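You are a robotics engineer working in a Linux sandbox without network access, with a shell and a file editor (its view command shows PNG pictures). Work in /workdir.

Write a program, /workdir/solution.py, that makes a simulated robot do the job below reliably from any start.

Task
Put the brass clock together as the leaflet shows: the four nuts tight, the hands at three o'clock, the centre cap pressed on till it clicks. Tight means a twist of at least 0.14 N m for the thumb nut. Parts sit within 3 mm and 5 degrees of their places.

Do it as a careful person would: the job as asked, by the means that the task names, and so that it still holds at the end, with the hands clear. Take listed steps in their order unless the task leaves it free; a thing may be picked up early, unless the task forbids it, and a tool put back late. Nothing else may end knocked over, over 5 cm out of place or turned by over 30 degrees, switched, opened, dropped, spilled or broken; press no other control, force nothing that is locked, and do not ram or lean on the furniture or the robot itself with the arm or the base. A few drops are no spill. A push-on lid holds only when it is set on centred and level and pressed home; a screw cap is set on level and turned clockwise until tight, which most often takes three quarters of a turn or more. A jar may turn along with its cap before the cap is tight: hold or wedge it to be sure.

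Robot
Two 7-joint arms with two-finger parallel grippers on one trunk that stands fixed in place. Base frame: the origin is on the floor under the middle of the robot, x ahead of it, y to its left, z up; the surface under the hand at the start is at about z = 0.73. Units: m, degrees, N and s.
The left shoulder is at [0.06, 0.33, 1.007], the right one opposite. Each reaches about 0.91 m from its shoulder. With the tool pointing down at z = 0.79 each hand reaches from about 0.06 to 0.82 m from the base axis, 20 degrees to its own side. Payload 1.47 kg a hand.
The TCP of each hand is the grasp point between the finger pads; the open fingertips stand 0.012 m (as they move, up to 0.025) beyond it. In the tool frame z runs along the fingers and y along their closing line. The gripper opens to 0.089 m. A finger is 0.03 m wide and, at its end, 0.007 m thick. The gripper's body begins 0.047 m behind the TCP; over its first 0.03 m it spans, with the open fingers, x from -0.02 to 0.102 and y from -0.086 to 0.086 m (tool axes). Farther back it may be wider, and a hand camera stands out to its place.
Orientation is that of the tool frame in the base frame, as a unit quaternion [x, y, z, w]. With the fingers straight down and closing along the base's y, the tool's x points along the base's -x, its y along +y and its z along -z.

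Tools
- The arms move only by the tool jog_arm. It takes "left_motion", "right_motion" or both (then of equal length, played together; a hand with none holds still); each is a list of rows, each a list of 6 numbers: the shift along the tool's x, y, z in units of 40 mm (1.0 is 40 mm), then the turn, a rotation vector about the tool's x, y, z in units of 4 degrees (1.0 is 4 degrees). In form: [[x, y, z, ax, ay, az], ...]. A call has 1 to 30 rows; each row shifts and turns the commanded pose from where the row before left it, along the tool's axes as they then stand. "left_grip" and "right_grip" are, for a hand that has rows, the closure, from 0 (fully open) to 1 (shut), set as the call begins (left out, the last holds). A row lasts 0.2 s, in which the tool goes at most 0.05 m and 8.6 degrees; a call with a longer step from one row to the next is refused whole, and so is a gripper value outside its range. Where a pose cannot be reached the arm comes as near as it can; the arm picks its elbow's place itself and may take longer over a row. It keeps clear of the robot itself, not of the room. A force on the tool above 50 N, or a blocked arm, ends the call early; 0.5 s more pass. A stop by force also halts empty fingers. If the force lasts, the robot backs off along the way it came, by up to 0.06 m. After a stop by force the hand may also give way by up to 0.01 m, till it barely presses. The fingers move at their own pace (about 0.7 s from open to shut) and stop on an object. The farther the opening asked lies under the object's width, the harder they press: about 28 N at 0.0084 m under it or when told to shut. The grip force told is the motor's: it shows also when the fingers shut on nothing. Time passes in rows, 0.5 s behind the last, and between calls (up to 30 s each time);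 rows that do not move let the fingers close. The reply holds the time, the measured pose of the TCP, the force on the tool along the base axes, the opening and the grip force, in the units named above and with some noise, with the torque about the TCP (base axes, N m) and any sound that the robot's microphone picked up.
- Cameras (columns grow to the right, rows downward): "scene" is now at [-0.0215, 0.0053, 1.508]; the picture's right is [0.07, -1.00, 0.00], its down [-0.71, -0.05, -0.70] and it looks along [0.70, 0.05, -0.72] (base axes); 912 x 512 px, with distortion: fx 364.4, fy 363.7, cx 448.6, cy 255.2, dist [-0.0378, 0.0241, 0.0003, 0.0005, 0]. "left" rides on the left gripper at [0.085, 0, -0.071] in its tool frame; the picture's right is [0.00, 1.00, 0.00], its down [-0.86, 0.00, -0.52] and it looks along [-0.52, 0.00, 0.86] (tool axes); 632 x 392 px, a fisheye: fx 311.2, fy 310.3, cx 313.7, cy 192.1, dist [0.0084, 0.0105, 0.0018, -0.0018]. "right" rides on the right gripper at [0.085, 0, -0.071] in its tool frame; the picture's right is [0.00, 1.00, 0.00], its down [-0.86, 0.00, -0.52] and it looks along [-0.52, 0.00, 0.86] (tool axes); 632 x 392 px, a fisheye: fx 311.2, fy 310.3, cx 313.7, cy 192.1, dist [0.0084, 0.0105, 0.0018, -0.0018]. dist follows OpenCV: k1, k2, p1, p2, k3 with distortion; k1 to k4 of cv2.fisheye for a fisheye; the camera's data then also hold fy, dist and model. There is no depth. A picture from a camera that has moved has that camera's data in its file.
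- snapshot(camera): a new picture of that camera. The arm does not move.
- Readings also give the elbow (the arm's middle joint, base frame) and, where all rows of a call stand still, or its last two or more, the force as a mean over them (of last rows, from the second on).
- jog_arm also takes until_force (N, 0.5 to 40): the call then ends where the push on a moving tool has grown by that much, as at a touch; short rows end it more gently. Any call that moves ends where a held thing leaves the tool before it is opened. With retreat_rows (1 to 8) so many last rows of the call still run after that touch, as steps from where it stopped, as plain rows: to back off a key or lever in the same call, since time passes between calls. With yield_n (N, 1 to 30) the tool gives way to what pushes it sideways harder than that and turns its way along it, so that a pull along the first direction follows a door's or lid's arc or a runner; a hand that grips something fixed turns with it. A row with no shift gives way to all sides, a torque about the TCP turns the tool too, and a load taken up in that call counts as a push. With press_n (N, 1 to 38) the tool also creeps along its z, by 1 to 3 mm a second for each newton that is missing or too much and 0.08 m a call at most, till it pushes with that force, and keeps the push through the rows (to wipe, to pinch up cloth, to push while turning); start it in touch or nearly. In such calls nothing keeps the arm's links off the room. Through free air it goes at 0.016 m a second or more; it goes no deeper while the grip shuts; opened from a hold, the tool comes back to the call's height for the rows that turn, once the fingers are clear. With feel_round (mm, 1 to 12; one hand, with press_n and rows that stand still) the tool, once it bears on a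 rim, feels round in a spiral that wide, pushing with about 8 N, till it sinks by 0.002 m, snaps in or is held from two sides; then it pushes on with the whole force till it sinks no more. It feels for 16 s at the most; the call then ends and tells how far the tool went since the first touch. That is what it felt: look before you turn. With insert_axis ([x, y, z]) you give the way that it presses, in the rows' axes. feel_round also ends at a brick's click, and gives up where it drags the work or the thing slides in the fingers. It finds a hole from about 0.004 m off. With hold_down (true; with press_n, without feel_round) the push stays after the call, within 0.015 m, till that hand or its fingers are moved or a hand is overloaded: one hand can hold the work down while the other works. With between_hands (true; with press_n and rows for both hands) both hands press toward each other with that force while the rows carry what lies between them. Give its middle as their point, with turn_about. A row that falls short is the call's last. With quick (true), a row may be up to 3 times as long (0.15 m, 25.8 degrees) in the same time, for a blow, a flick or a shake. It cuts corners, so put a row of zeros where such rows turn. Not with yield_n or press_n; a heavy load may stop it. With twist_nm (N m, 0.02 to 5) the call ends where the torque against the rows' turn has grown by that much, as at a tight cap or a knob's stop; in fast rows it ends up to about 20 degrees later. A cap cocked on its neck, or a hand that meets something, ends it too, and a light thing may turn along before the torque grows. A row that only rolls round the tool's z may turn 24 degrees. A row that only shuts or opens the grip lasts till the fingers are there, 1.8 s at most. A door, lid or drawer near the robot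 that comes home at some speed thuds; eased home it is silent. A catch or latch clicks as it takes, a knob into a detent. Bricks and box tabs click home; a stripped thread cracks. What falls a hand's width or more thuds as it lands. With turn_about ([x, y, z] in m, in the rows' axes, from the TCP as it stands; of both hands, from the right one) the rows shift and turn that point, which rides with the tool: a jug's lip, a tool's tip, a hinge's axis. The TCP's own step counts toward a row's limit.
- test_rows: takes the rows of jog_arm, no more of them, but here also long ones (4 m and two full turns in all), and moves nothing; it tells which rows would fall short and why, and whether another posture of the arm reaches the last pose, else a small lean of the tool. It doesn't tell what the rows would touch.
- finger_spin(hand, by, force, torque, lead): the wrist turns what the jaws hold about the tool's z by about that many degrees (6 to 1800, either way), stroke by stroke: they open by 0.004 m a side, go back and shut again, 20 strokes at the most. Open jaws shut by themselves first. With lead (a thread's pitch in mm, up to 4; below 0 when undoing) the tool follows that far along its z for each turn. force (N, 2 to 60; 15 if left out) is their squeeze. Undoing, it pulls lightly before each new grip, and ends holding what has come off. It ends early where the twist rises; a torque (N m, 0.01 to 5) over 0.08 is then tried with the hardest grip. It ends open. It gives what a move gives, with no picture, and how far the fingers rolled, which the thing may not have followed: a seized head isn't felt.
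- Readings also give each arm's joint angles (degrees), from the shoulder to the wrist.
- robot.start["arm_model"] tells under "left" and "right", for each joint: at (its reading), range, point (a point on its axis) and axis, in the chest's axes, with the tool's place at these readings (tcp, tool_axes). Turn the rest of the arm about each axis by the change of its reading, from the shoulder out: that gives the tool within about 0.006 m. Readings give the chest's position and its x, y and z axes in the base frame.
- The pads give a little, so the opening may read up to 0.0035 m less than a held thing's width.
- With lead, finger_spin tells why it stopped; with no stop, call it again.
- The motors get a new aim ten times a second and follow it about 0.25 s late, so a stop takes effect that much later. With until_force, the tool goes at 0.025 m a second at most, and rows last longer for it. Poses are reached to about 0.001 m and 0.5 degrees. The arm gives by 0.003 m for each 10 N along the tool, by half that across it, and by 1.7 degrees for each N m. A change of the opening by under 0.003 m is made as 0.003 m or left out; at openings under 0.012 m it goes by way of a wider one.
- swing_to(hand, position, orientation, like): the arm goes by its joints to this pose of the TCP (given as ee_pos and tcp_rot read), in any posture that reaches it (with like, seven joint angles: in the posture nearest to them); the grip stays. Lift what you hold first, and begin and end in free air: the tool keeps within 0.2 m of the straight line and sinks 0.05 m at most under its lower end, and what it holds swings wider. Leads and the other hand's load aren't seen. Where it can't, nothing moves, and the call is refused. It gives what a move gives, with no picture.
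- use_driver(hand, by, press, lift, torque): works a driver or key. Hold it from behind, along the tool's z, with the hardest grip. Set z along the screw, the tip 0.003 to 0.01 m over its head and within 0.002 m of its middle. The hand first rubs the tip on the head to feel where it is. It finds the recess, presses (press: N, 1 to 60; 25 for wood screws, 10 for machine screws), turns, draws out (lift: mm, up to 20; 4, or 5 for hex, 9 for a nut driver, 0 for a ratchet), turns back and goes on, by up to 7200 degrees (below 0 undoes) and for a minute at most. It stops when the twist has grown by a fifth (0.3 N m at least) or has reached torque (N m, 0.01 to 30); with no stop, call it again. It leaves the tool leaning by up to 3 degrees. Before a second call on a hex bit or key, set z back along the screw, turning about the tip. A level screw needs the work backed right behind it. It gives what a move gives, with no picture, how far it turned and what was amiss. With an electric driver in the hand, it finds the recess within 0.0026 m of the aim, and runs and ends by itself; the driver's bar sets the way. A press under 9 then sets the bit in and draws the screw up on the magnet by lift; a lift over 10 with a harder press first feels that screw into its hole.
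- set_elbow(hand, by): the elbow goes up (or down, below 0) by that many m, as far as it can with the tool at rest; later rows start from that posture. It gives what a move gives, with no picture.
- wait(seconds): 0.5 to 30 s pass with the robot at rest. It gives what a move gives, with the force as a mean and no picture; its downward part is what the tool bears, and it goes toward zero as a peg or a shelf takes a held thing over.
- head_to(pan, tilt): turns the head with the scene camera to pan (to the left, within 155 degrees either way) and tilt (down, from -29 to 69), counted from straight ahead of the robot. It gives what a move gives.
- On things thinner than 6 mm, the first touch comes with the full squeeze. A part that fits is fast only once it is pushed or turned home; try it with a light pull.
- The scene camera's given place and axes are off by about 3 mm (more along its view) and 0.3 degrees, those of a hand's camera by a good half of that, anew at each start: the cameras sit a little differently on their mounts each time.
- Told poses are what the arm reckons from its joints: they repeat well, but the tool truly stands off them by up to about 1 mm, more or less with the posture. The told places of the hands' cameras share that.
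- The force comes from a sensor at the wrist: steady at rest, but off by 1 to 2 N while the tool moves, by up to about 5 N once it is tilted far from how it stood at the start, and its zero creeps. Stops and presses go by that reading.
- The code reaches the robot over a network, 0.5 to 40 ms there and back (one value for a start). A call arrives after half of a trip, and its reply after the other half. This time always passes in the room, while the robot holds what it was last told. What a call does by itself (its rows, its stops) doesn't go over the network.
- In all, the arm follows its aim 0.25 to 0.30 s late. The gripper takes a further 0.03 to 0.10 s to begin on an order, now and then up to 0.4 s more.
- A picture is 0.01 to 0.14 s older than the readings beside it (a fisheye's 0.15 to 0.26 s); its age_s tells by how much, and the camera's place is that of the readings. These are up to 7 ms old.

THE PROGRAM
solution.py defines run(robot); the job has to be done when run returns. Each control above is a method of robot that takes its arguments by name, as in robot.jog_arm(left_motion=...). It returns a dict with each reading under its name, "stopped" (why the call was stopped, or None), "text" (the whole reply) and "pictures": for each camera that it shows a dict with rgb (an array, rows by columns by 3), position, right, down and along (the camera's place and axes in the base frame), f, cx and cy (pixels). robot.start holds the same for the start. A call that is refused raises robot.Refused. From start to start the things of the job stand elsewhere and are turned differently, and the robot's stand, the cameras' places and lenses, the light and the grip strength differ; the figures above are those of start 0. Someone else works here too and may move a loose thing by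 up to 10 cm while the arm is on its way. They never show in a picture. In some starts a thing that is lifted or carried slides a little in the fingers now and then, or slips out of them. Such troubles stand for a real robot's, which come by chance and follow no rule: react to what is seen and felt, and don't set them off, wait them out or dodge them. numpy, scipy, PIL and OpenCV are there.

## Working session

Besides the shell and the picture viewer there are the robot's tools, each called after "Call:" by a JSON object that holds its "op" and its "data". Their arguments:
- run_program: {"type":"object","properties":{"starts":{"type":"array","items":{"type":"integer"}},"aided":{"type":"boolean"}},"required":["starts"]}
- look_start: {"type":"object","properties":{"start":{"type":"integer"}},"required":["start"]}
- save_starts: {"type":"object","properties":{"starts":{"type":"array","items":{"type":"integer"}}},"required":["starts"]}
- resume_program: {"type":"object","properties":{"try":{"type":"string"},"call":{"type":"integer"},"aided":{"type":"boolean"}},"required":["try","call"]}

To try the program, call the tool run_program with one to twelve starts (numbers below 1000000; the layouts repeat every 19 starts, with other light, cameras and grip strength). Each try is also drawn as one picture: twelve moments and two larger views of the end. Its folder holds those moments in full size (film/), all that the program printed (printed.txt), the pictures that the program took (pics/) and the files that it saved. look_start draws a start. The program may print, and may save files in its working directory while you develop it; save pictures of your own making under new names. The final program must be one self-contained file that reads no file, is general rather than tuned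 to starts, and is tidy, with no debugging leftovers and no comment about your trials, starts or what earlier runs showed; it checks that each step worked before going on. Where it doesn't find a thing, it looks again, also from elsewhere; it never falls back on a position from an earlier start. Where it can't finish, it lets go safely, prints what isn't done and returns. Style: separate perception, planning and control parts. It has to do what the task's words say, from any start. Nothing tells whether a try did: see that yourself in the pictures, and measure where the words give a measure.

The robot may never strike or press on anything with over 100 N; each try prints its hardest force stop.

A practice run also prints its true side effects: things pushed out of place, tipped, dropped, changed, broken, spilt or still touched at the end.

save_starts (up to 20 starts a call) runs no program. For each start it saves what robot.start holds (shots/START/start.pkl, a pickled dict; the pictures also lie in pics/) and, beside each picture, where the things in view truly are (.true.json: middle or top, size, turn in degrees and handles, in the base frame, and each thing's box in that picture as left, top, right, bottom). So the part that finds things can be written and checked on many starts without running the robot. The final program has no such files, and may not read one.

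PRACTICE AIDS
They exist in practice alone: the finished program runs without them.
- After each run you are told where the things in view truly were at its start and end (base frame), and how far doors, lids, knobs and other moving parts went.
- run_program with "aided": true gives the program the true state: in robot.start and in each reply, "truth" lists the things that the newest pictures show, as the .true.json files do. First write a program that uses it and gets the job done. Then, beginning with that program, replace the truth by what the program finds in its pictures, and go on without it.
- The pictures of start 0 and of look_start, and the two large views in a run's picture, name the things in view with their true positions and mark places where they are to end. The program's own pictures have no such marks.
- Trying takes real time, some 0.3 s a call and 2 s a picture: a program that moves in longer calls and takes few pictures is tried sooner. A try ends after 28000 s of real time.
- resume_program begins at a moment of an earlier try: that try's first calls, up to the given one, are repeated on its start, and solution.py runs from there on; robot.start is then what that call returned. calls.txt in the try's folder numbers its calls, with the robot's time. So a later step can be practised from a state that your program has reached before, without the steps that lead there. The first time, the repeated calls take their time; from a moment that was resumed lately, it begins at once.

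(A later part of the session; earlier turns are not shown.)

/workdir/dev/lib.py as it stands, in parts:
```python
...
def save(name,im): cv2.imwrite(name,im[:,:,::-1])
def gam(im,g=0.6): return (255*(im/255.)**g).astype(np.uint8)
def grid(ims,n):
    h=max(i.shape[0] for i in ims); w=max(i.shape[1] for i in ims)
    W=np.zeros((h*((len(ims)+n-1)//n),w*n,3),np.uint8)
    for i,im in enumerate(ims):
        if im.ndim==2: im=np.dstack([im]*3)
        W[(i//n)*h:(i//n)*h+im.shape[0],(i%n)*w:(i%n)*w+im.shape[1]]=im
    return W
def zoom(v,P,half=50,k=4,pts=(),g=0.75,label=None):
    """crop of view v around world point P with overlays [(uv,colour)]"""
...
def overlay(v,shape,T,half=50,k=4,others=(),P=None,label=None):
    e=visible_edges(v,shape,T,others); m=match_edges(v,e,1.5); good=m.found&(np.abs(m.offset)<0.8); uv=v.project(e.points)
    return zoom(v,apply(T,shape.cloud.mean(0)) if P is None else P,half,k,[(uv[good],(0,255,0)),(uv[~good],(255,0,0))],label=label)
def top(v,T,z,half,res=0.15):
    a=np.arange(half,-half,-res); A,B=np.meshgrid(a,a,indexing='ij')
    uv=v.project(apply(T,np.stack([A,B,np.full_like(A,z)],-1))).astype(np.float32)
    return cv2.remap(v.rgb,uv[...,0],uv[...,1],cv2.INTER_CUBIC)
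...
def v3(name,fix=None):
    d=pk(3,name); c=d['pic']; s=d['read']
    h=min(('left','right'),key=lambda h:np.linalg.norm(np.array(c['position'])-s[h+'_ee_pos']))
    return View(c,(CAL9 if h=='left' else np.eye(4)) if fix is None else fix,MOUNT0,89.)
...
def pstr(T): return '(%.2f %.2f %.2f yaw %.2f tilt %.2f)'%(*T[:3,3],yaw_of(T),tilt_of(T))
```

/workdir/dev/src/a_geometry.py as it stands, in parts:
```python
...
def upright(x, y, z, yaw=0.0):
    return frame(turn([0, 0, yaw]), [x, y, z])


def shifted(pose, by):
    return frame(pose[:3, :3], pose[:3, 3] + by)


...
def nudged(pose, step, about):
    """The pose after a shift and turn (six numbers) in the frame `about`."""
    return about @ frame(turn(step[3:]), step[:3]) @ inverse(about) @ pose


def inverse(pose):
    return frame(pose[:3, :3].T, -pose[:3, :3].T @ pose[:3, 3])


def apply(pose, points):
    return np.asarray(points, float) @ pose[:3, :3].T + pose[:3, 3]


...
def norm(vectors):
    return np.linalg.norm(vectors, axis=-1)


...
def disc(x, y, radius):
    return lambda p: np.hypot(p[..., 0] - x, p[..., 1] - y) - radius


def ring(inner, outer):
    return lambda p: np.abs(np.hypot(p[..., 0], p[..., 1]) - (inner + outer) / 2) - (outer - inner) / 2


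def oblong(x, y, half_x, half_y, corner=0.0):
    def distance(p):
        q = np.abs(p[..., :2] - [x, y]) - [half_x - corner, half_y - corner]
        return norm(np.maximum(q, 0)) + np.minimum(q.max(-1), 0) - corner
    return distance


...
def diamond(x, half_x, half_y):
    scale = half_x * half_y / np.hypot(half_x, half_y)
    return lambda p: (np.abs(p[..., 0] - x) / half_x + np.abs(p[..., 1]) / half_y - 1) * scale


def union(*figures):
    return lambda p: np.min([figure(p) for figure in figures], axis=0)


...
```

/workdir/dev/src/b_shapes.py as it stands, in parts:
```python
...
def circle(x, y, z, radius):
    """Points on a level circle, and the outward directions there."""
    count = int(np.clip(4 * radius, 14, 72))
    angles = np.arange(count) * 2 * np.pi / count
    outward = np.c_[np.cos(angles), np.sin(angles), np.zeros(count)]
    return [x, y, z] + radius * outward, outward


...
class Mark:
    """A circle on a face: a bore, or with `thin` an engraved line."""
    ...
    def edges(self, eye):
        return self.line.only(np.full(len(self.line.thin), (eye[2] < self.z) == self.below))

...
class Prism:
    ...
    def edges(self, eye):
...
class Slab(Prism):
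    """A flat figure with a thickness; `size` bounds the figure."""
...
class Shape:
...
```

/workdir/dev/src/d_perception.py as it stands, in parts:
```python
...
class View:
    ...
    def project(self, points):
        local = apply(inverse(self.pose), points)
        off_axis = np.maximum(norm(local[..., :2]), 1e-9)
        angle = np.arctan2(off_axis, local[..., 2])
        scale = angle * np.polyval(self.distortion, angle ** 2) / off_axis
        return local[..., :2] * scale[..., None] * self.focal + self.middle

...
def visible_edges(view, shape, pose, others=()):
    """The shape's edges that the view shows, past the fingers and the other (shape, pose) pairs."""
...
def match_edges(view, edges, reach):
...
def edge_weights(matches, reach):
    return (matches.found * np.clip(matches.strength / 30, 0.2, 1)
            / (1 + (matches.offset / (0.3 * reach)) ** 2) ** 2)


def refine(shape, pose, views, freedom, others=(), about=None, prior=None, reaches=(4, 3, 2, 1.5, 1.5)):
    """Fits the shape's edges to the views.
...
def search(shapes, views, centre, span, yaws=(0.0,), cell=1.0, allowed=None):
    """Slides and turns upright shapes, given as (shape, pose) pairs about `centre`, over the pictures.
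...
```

View /workdir/pics/a.png

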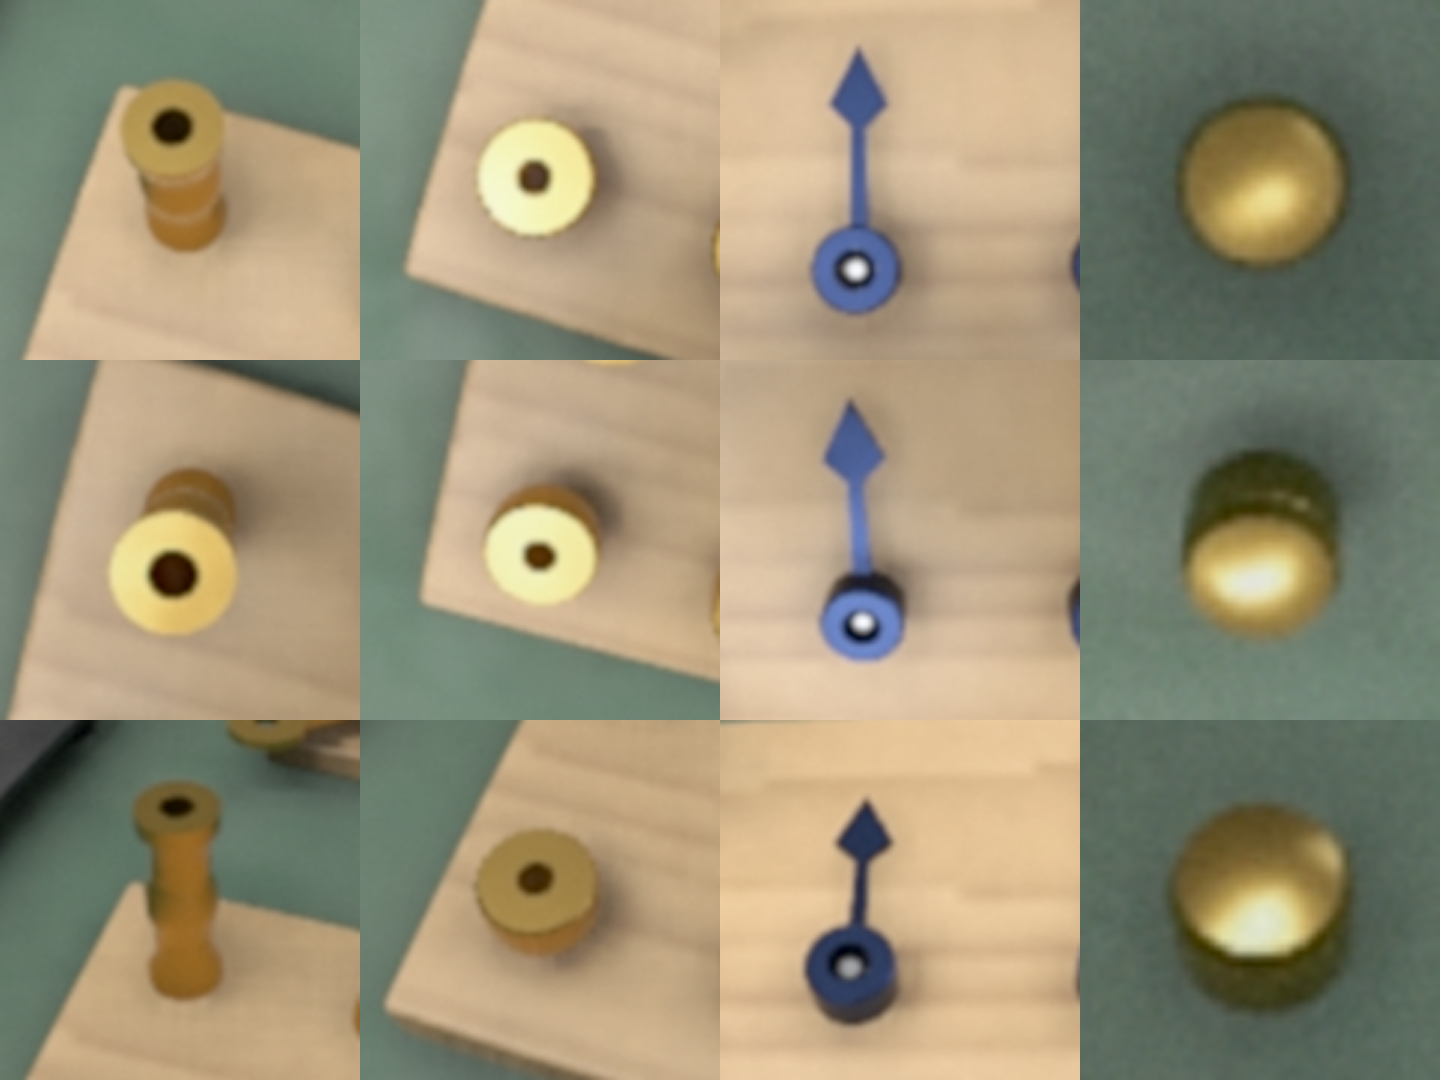

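View /workdir/pics/b.png

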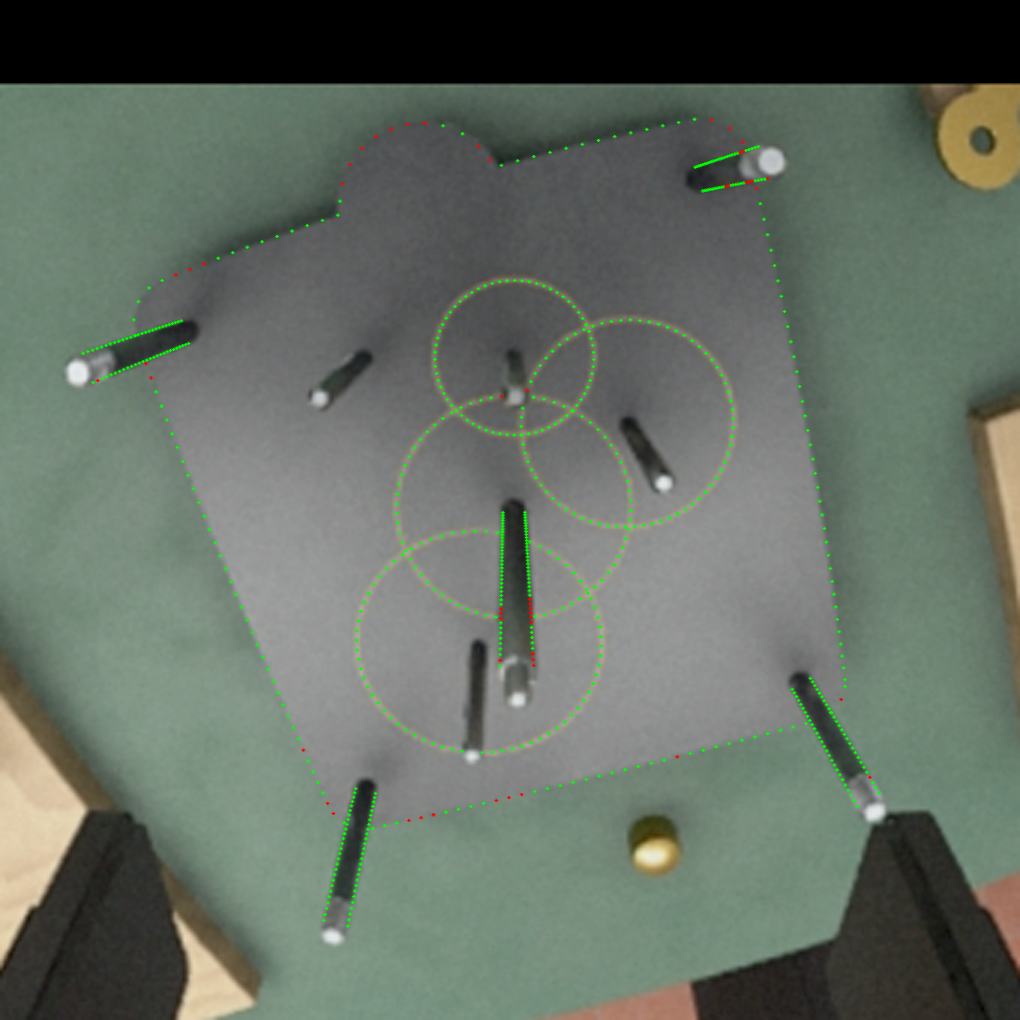

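```bash
cd /workdir; cat >> dev/lib.py <<'EOF'
def tune(make,p0,groups,sig=0.35,free=(3,3,0.3,0,0,0),psig=1.5,reaches=(3,2,1.5,1.5)):
    """fits shape parameters; groups=[(views,pose,others)], each view may shift by sig mm"""
    from scipy.spatial import cKDTree
    names=list(p0); x=np.array([p0[k] for k in names],float); x0=x.copy()
    obs=[(g,v,(G[2] if len(G)>2 else ())) for g,G in enumerate(groups) for v in G[0]]
    n=len(x); N=n+6*len(groups)+3*len(obs); y=np.zeros(N); y[:n]=x
    S=np.r_[np.full(n,psig),np.tile(np.maximum(free,1e-3),len(groups)),np.full(3*len(obs),max(sig,1e-3))]
    def pose(y,i):
        g=obs[i][0]; T=groups[g][1]; o=n+6*len(groups)+3*i
        return shifted(nudged(T,y[n+6*g:n+6*g+6],T),y[o:o+3])
    for reach in reaches:
        sh=make(**dict(zip(names,y[:n]))); alts=[make(**dict(zip(names,y[:n]+0.15*e))) for e in np.eye(n)]
        H=np.diag(1/S**2); b=-(y-np.r_[x0,np.zeros(N-n)])/S**2; sup=[]
        for i,(g,v,oth) in enumerate(obs):
            T=pose(y,i); e=visible_edges(v,sh,T,oth); m=match_edges(v,e,reach); w=edge_weights(m,reach)/0.7**2; J=np.zeros((len(w),N)); own=apply(inverse(T),e.points)
            if not len(w): continue
            for k,a in enumerate(alts):
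                ea=a.edges(apply(inverse(T),v.eye)); d,j=cKDTree(ea.points).query(own); dv=ea.points[j]-own; dv-=ea.along[j]*np.sum(dv*ea.along[j],1)[:,None]
                J[:,k]=np.where(norm(dv)<0.4,np.sum((v.project(apply(T,own+dv))-m.pixels)*m.normal,1)/0.15,0)
            for k in list(range(n+6*g,n+6*g+6))+list(range(n+6*len(groups)+3*i,n+6*len(groups)+3*i+3)):
                y2=y.copy(); y2[k]+=0.01; J[:,k]=np.sum((v.project(apply(pose(y2,i),own))-m.pixels)*m.normal,1)/0.01
            H+=J.T@(w[:,None]*J); b+=J.T@(w*m.offset); sup.append(np.mean(m.found&(abs(m.offset)<0.9)))
        y=y+np.linalg.solve(H,b)
    sd=np.sqrt(np.diag(np.linalg.inv(H)))
    print(' '.join('%s=%.2f(%.2f)'%(k,a,s) for k,a,s in zip(names,y,sd)),'| support %.2f'%np.mean(sup))
    return dict(zip(names,y[:n])),make(**dict(zip(names,y[:n]))),[pose(y,i) for i in range(len(obs))]
EOF
cat > /tmp/t.py <<'EOF'
exec(open('/workdir/dev/lib.py').read())
ims=[]
def go(n,P,yaw,make,p0,idx=(0,1,2,3,4),fz=0.3,half=60):
    V=[v3('%s_%d'%(n,i)) for i in idx]
    T=refine(make(**p0),upright(*P,yaw),V,[3,3,1,0,0,3*(yaw!=0)],reaches=(6,4,3,2)).pose
    print(n,end=' '); p,S,Ts=tune(make,p0,[(V,T)],free=(3,3,2,0,0,3*(yaw!=0))); print('   ',pstr(Ts[0]))
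    for i in (0,1,len(V)-1): ims.append(overlay(V[i],S,Ts[i],half,int(200/half)))
def arb(bore,rt,*s,bare): return Shape(Rod(rt,0,bare,show=""),Rod(rt,bare,45),Mark(bore,45),*s)
go('anchor',(575.3,395,744),-83.2,lambda b,rt,lo,hi,cw,cr,ex,ey,tx,ty,w,sx,sy:arb(b,rt,Slab(union(disc(0,0,6.5),disc(-cw,0,cr),*(bar((sx,sy*s),(ex,ey*s),w) for s in(-1,1)),*(bar((ex,ey*s),(tx,ty*s),w) for s in(-1,1))),30,lo,hi,spacing=1.5),bare=hi),dict(b=2.3,rt=4.5,lo=5,hi=8,cw=12,cr=6,ex=11.5,ey=14.5,tx=22,ty=19.5,w=4.4,sx=3,sy=1))
go('esc',(586.6,305.4,744),0,lambda b,rt,ri,ro,lo,hi:arb(b,rt,Slab(ring(ri,ro),22,lo,hi),Rod(6,28,33,show=''),bare=33),dict(b=2.3,rt=4.5,ri=11.3,ro=17.5,lo=5.5,hi=8))
go('barrel',(667,406.7,744),0,lambda b,rt,ro,lo,hi,rd,hd:arb(b,rt,Rod(ro,lo,hi,show='outline'),Rod(rd,hi,hd,show='top'),bare=hd),dict(b=2.3,rt=4.5,ro=29.3,lo=5,hi=8,rd=24,hd=19))
go('large',(679.1,312.9,744),0,lambda b,rt,ri,ro,lo,hi:arb(b,rt,Slab(ring(ri,ro),30,lo,hi),Rod(7,lo,hi,show=''),bare=hi),dict(b=3.1,rt=4.5,ri=21.2,ro=26.3,lo=22.5,hi=24.5))
save('pics/a.png',grid([ims[3*j+i] for i in range(3) for j in range(4)],4)); ims=[]
go('medium',(689.9,228.5,744),0,lambda b,rt,ri,ro,lo,hi:arb(b,rt,Slab(ring(ri,ro),30,lo,hi),Rod(7,lo,hi,show=''),bare=hi),dict(b=2.3,rt=4.5,ri=18.3,ro=23.5,lo=29,hi=31))
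go('hourw',(597.1,226.3,744),0,lambda b,rt,ro,lo,hi:Shape(Rod(ro,lo,hi,show='outline'),Rod(rt,hi,16),Mark(b,16)),dict(b=3.1,rt=6,ro=15.3,lo=2,hi=4.5),half=40)
go('nut',(656,-98,744),0,lambda b,r,t,rm,m0,m1,rn:Shape(Rod(r,0,46-t,show='') if 0 else Rod(r,0,3,show='outline'),Rod(rn,3,t,show=''),Rod(rm,m0,m1,show='sides'),Rod(r,t,46,show='top outline'),Mark(b,46)),dict(b=3.1,r=8,t=43,rm=7,m0=18,m1=28,rn=5),idx=(0,1,2,3,5,4),half=50)
go('nut',(598,-101,744),0,lambda b,r,lo:Shape(Rod(r,lo,12,show='top foot'),Mark(b,12)),dict(b=3,r=10.5,lo=2),idx=(0,1,2,3,5,4),half=28)
go('hands',(636,-283.5,744),3,lambda b,r,lo,hi,w,c,a,h:Shape(Rod(r,0,8,show='top foot'),Mark(b,8),Slab(union(bar((0,0),(25,0),w),diamond(c,a,h)),45,lo,hi,spacing=1.5)),dict(b=2.9,r=7,lo=1,hi=2.5,w=2.5,c=29,a=8,h=4.7),idx=(0,1,2,3,5,4),half=66)
go('hands',(636,-324,744),3,lambda b,r,lo,hi,w,l:Shape(Rod(r,0,8,show='top foot'),Mark(b,8),Slab(bar((0,0),(l,0),w),55,lo,hi,spacing=1.5)),dict(b=2.9,r=7,lo=1,hi=2.5,w=2.5,l=49),idx=(0,1,2,3,5,4),half=66)
go('cap',(582.5,38.9,730),0,lambda r,h:Shape(Rod(r,0,h,show='top foot sides')),dict(r=7,h=11),half=25)
save('pics/b.png',grid([ims[3*j+i] for i in range(3) for j in range(2,7)],5))
v=v3('front_0'); T=search([(FRONT_PLATE,np.eye(4))],[v],np.array([812,-139,748.]),10,np.arange(-5,15,2.),0.7)[0]; f=refine(FRONT_PLATE,T,[v3('front_%d'%i) for i in range(5)],[3,3,1,0,0,3]); print(pstr(f.pose),f.support)
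f=refine(FRONT_PLATE,f.pose,[v],[3,3,1,0,0,3])
im=gam(top(v,f.pose,4,92,0.16),0.8)
for a in range(-90,91,10):
    for b in range(-90,91,10): cv2.circle(im,(int((92-b)/0.16),int((92-a)/0.16)),2 if a*b else 3,(255,0,0),-1)
save('pics/c.png',im)
EOF
python /tmp/t.py
```

```text
anchor b=2.28(0.05) rt=4.64(0.04) lo=6.12(0.85) hi=11.39(0.41) cw=12.12(0.15) cr=5.75(0.10) ex=11.10(0.17) ey=14.56(0.16) tx=21.69(0.20) ty=19.47(0.13) w=4.33(0.10) sx=2.98(0.36) sy=0.32(0.67) | support 0.59
    (575.20 394.81 744.15 yaw -82.92 tilt 0.00)
esc b=2.30(0.05) rt=4.48(0.05) ri=11.41(0.11) ro=17.30(0.09) lo=5.16(0.60) hi=10.36(0.51) | support 0.60
    (586.48 305.73 744.60 yaw -0.00 tilt 0.00)
barrel b=2.31(0.05) rt=4.55(0.04) ro=29.15(0.12) lo=4.61(0.54) hi=7.62(0.40) rd=24.05(0.07) hd=19.41(0.16) | support 0.84
    (667.28 406.43 743.63 yaw -0.00 tilt 0.00)
large b=3.10(0.05) rt=4.60(0.04) ri=21.33(0.06) ro=26.07(0.08) lo=21.94(0.20) hi=25.11(0.19) | support 0.80
    (679.09 312.82 743.92 yaw -0.00 tilt 0.00)
medium b=2.33(0.05) rt=4.44(0.04) ri=18.35(0.06) ro=23.27(0.07) lo=28.54(0.19) hi=31.40(0.20) | support 0.81
    (689.94 228.45 743.75 yaw 0.00 tilt 0.00)
hourw b=3.15(0.05) rt=6.02(0.05) ro=15.09(0.07) lo=1.93(0.47) hi=4.71(0.22) | support 0.76
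    (596.77 226.26 744.46 yaw 0.00 tilt 0.00)
nut b=3.11(0.04) r=8.04(0.03) t=42.49(0.24) rm=7.11(0.07) m0=18.00(1.50) m1=28.00(1.50) rn=5.00(1.50) | support 0.90
    (656.78 -97.59 744.24 yaw -0.00 tilt 0.00)
nut b=2.96(0.05) r=10.34(0.04) lo=2.37(0.21) | support 0.91
    (598.51 -100.81 744.62 yaw 0.00 tilt 0.00)
hands b=2.91(0.10) r=7.01(0.07) lo=0.87(0.50) hi=1.15(0.54) w=2.56(0.16) c=28.84(1.02) a=8.26(1.38) h=4.60(0.79) | support 0.46
    (635.94 -283.66 743.54 yaw 4.04 tilt 0.00)
hands b=2.88(0.12) r=6.92(0.05) lo=0.33(0.44) hi=1.85(0.37) w=2.11(0.11) l=48.38(0.33) | support 0.76
    (634.29 -325.10 743.28 yaw 3.00 tilt 0.00)
cap r=6.76(0.06) h=11.99(0.33) | support 0.77
    (582.43 39.11 728.12 yaw 0.00 tilt 0.00)
(812.38 -139.66 748.41 yaw 4.32 tilt 0.00) 0.6255044390637611
```

View /workdir/pics/b.png

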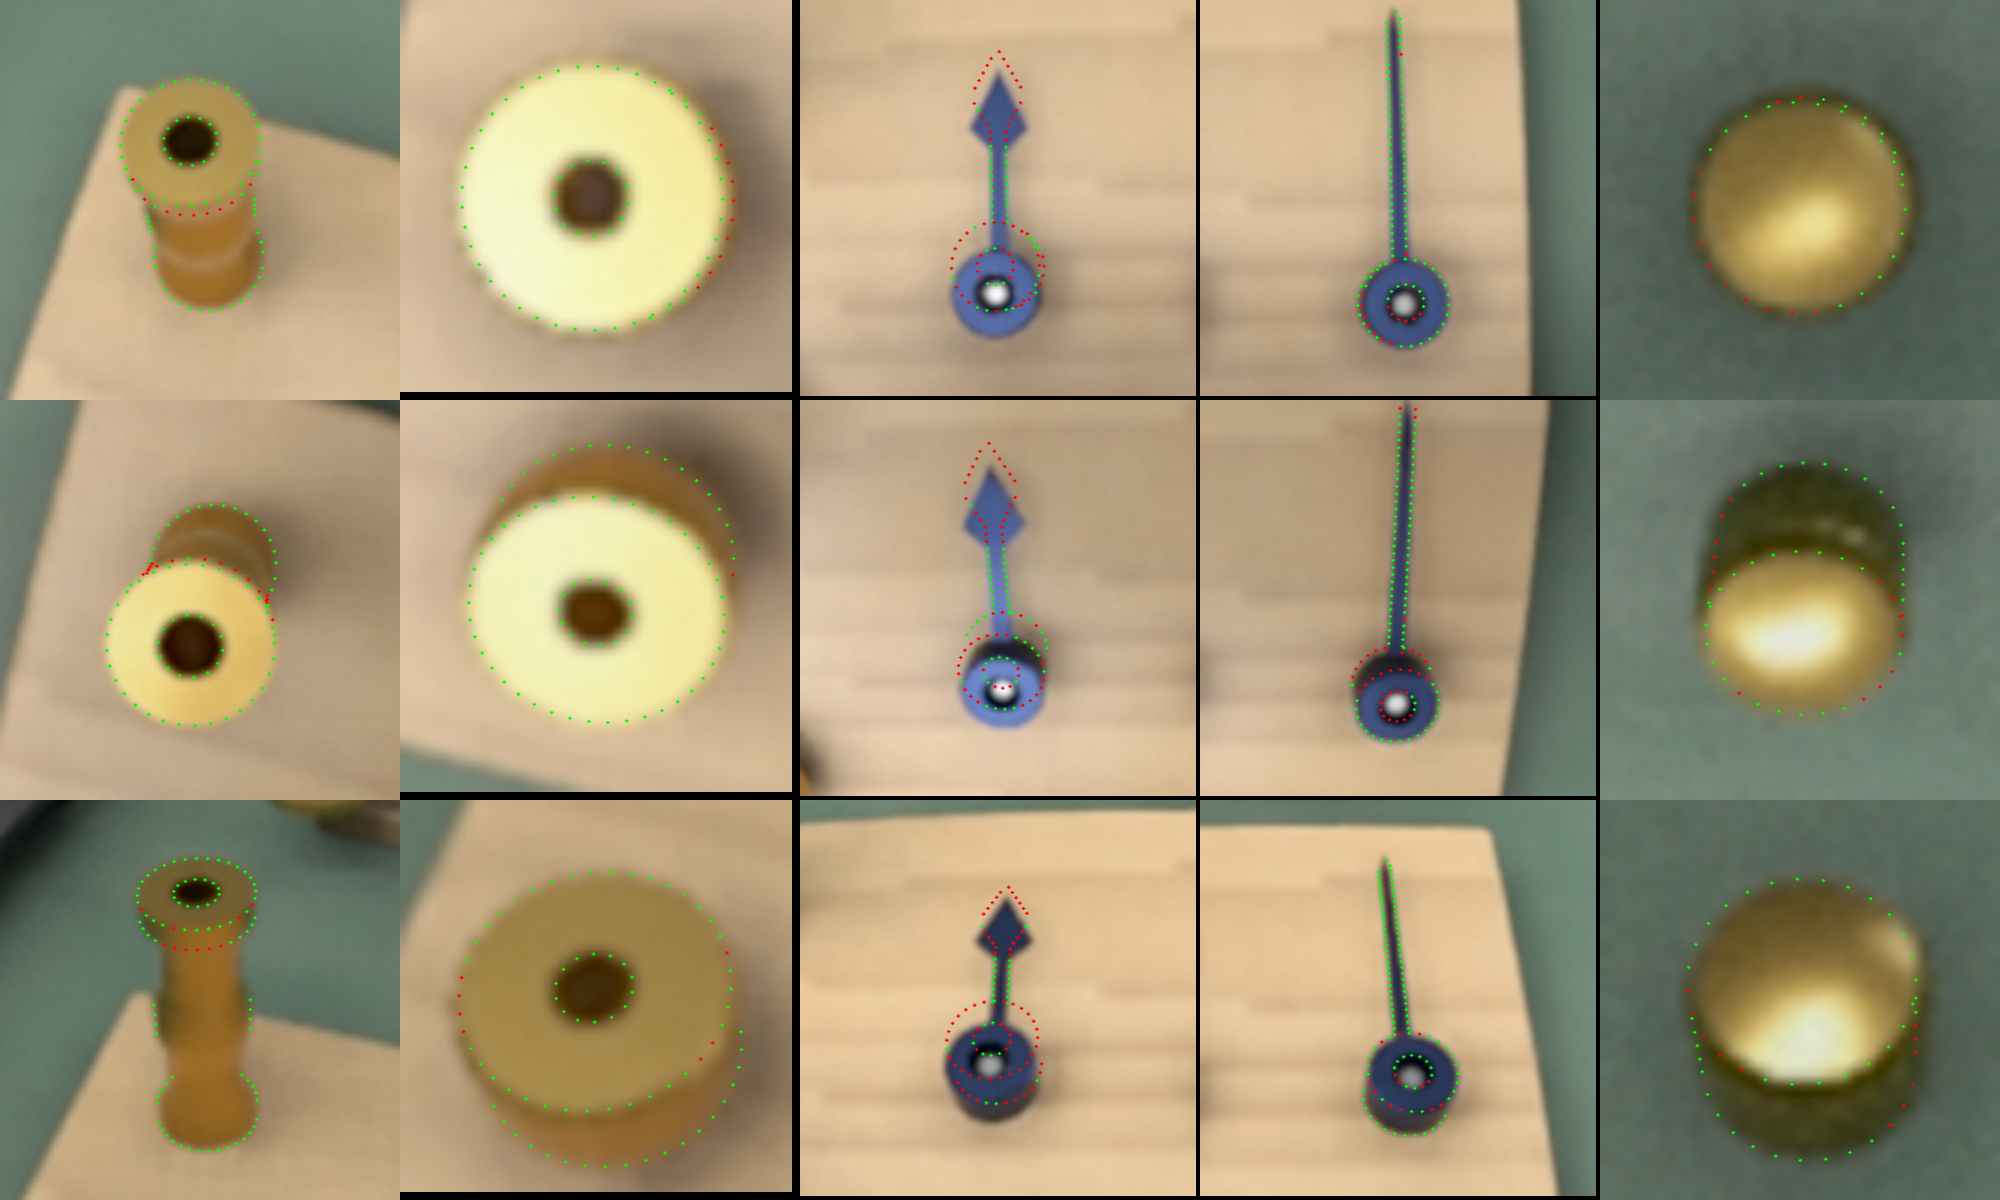

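View /workdir/pics/c.png

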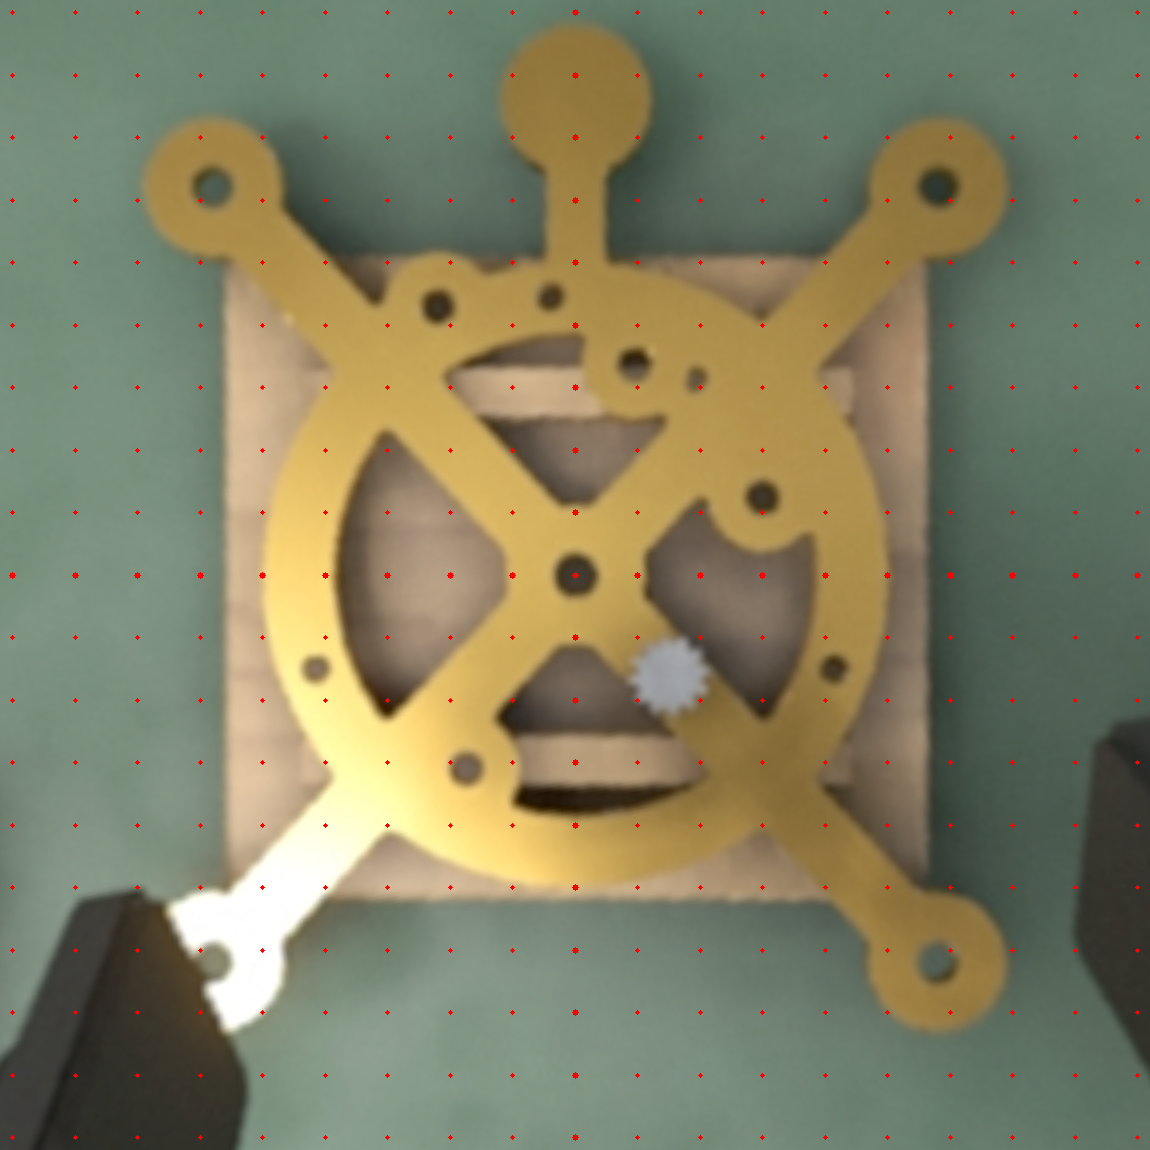

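```bash
cd /workdir; cat > /tmp/t.py <<'EOF'
exec(open('/workdir/dev/lib.py').read())
V=[v3('dial_%d'%i) for i in range(6)]
T=refine(DIAL,upright(772,-312,730,-7),V,[3,3,1,0,0,0],reaches=(6,4,3,2)).pose
p,S,Ts=tune(lambda ri,ro,lo:Shape(Slab(ring(ri,ro),60,lo,18)),dict(ri=35,ro=54.5,lo=16),[(V,T)],free=(3,3,2,0,0,0)); print(pstr(Ts[0]))
a=np.arange(-15,345,0.25); r=np.arange(58,31,-0.18); A,R=np.meshgrid(np.radians(-a),r)
rows=[]
for v,T in zip(V[:2],Ts):
    uv=v.project(apply(T,np.stack([R*np.cos(A),R*np.sin(A),0*A+18],-1))).astype(np.float32); rows.append(cv2.remap(v.rgb,uv[...,0],uv[...,1],cv2.INTER_CUBIC))
save('pics/a.png',np.vstack(rows+[grid([zoom(V[i],T[:3,3]+[0,0,10],120,2) for i in (1,4,5)],3)]))
F=[v3('front_%d'%i) for i in range(5)]
def fp(ri,ro,hub,fx,fr,nw,cr,wi,wo,br,h0,hs,hp,hd,th):
    inner=[tuple(0.52*np.array(s)) for s in STUDS]
    return Shape(Slab(cut(union(ring(ri,ro),disc(0,0,hub),disc(fx,0,fr),bar((45,0),(fx,0),nw),*(union(disc(*s,cr),bar((0,0),i,wi),bar(i,s,wo)) for s,i in zip(STUDS,inner)),*(disc(*p,br) for p in WHEEL_PINS),disc(26,-24,10)),
       disc(0,0,h0),*(disc(*s,hs) for s in STUDS),*(disc(*p,hp) for p in WHEEL_PINS),*(disc(*p,hd) for p in DIAL_FEET)),95,4-th,4),Rod(6.3,4,8,-16,-15,show=''))
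p,S,Ts=tune(fp,dict(ri=38.5,ro=50,hub=11.3,fx=76,fr=12,nw=10,cr=11,wi=13,wo=11,br=8.7,h0=3.3,hs=3.2,hp=2.6,hd=2.1,th=4),[(F,upright(812.38,-139.66,748.4,4.32))],free=(3,3,2,0,0,2),reaches=(2,1.5,1.5))
save('pics/b.png',grid([overlay(F[i],S,Ts[i],150,3) for i in (1,4)],2))
H=[v3('hands_%d'%i) for i in range(6)]
tune(lambda b,r,lo,hi,w,c,a,h,a2:Shape(Rod(r,0,8,show='top foot'),Mark(b,8),Slab(union(bar((0,0),(25,0),w),cut(diamond(c,a,h),oblong(c-20,0,20,20)),cut(diamond(c,a2,h),oblong(c+19.7,0,20,20))),45,lo,hi,spacing=1.5)),dict(b=2.9,r=7,lo=0.3,hi=1.8,w=2.5,c=27.5,a=9.5,h=4.7,a2=5.5),[(H,upright(631.7,-283.9,743.5,4))],free=(3,3,2,0,0,3))
tune(lambda r,h:Shape(Rod(r,0,h,show='top foot sides')),dict(r=7,h=10.5),[([v3('cap_%d'%i) for i in range(5)],upright(582.4,39.1,729.7))],free=(3,3,0.1,0,0,0))
EOF
python /tmp/t.py
```

```text
ri=34.95(0.06) ro=54.46(0.09) lo=17.06(0.13) | support 1.00
(773.25 -312.50 730.69 yaw -7.00 tilt 0.00)
ri=38.74(0.06) ro=49.91(0.04) hub=11.05(0.09) fx=75.95(0.14) fr=11.88(0.08) nw=9.43(0.15) cr=10.89(0.04) wi=11.85(0.15) wo=11.08(0.07) br=8.58(0.06) h0=3.48(0.05) hs=3.18(0.05) hp=2.66(0.04) hd=2.19(0.04) th=3.28(0.13) | support 0.77
b=3.19(0.05) r=6.83(0.04) lo=1.47(0.29) hi=2.26(0.25) w=2.49(0.10) c=27.42(0.20) a=9.76(0.36) h=4.87(0.14) a2=5.41(0.54) | support 0.92
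r=6.81(0.06) h=11.25(0.31) | support 0.68
```

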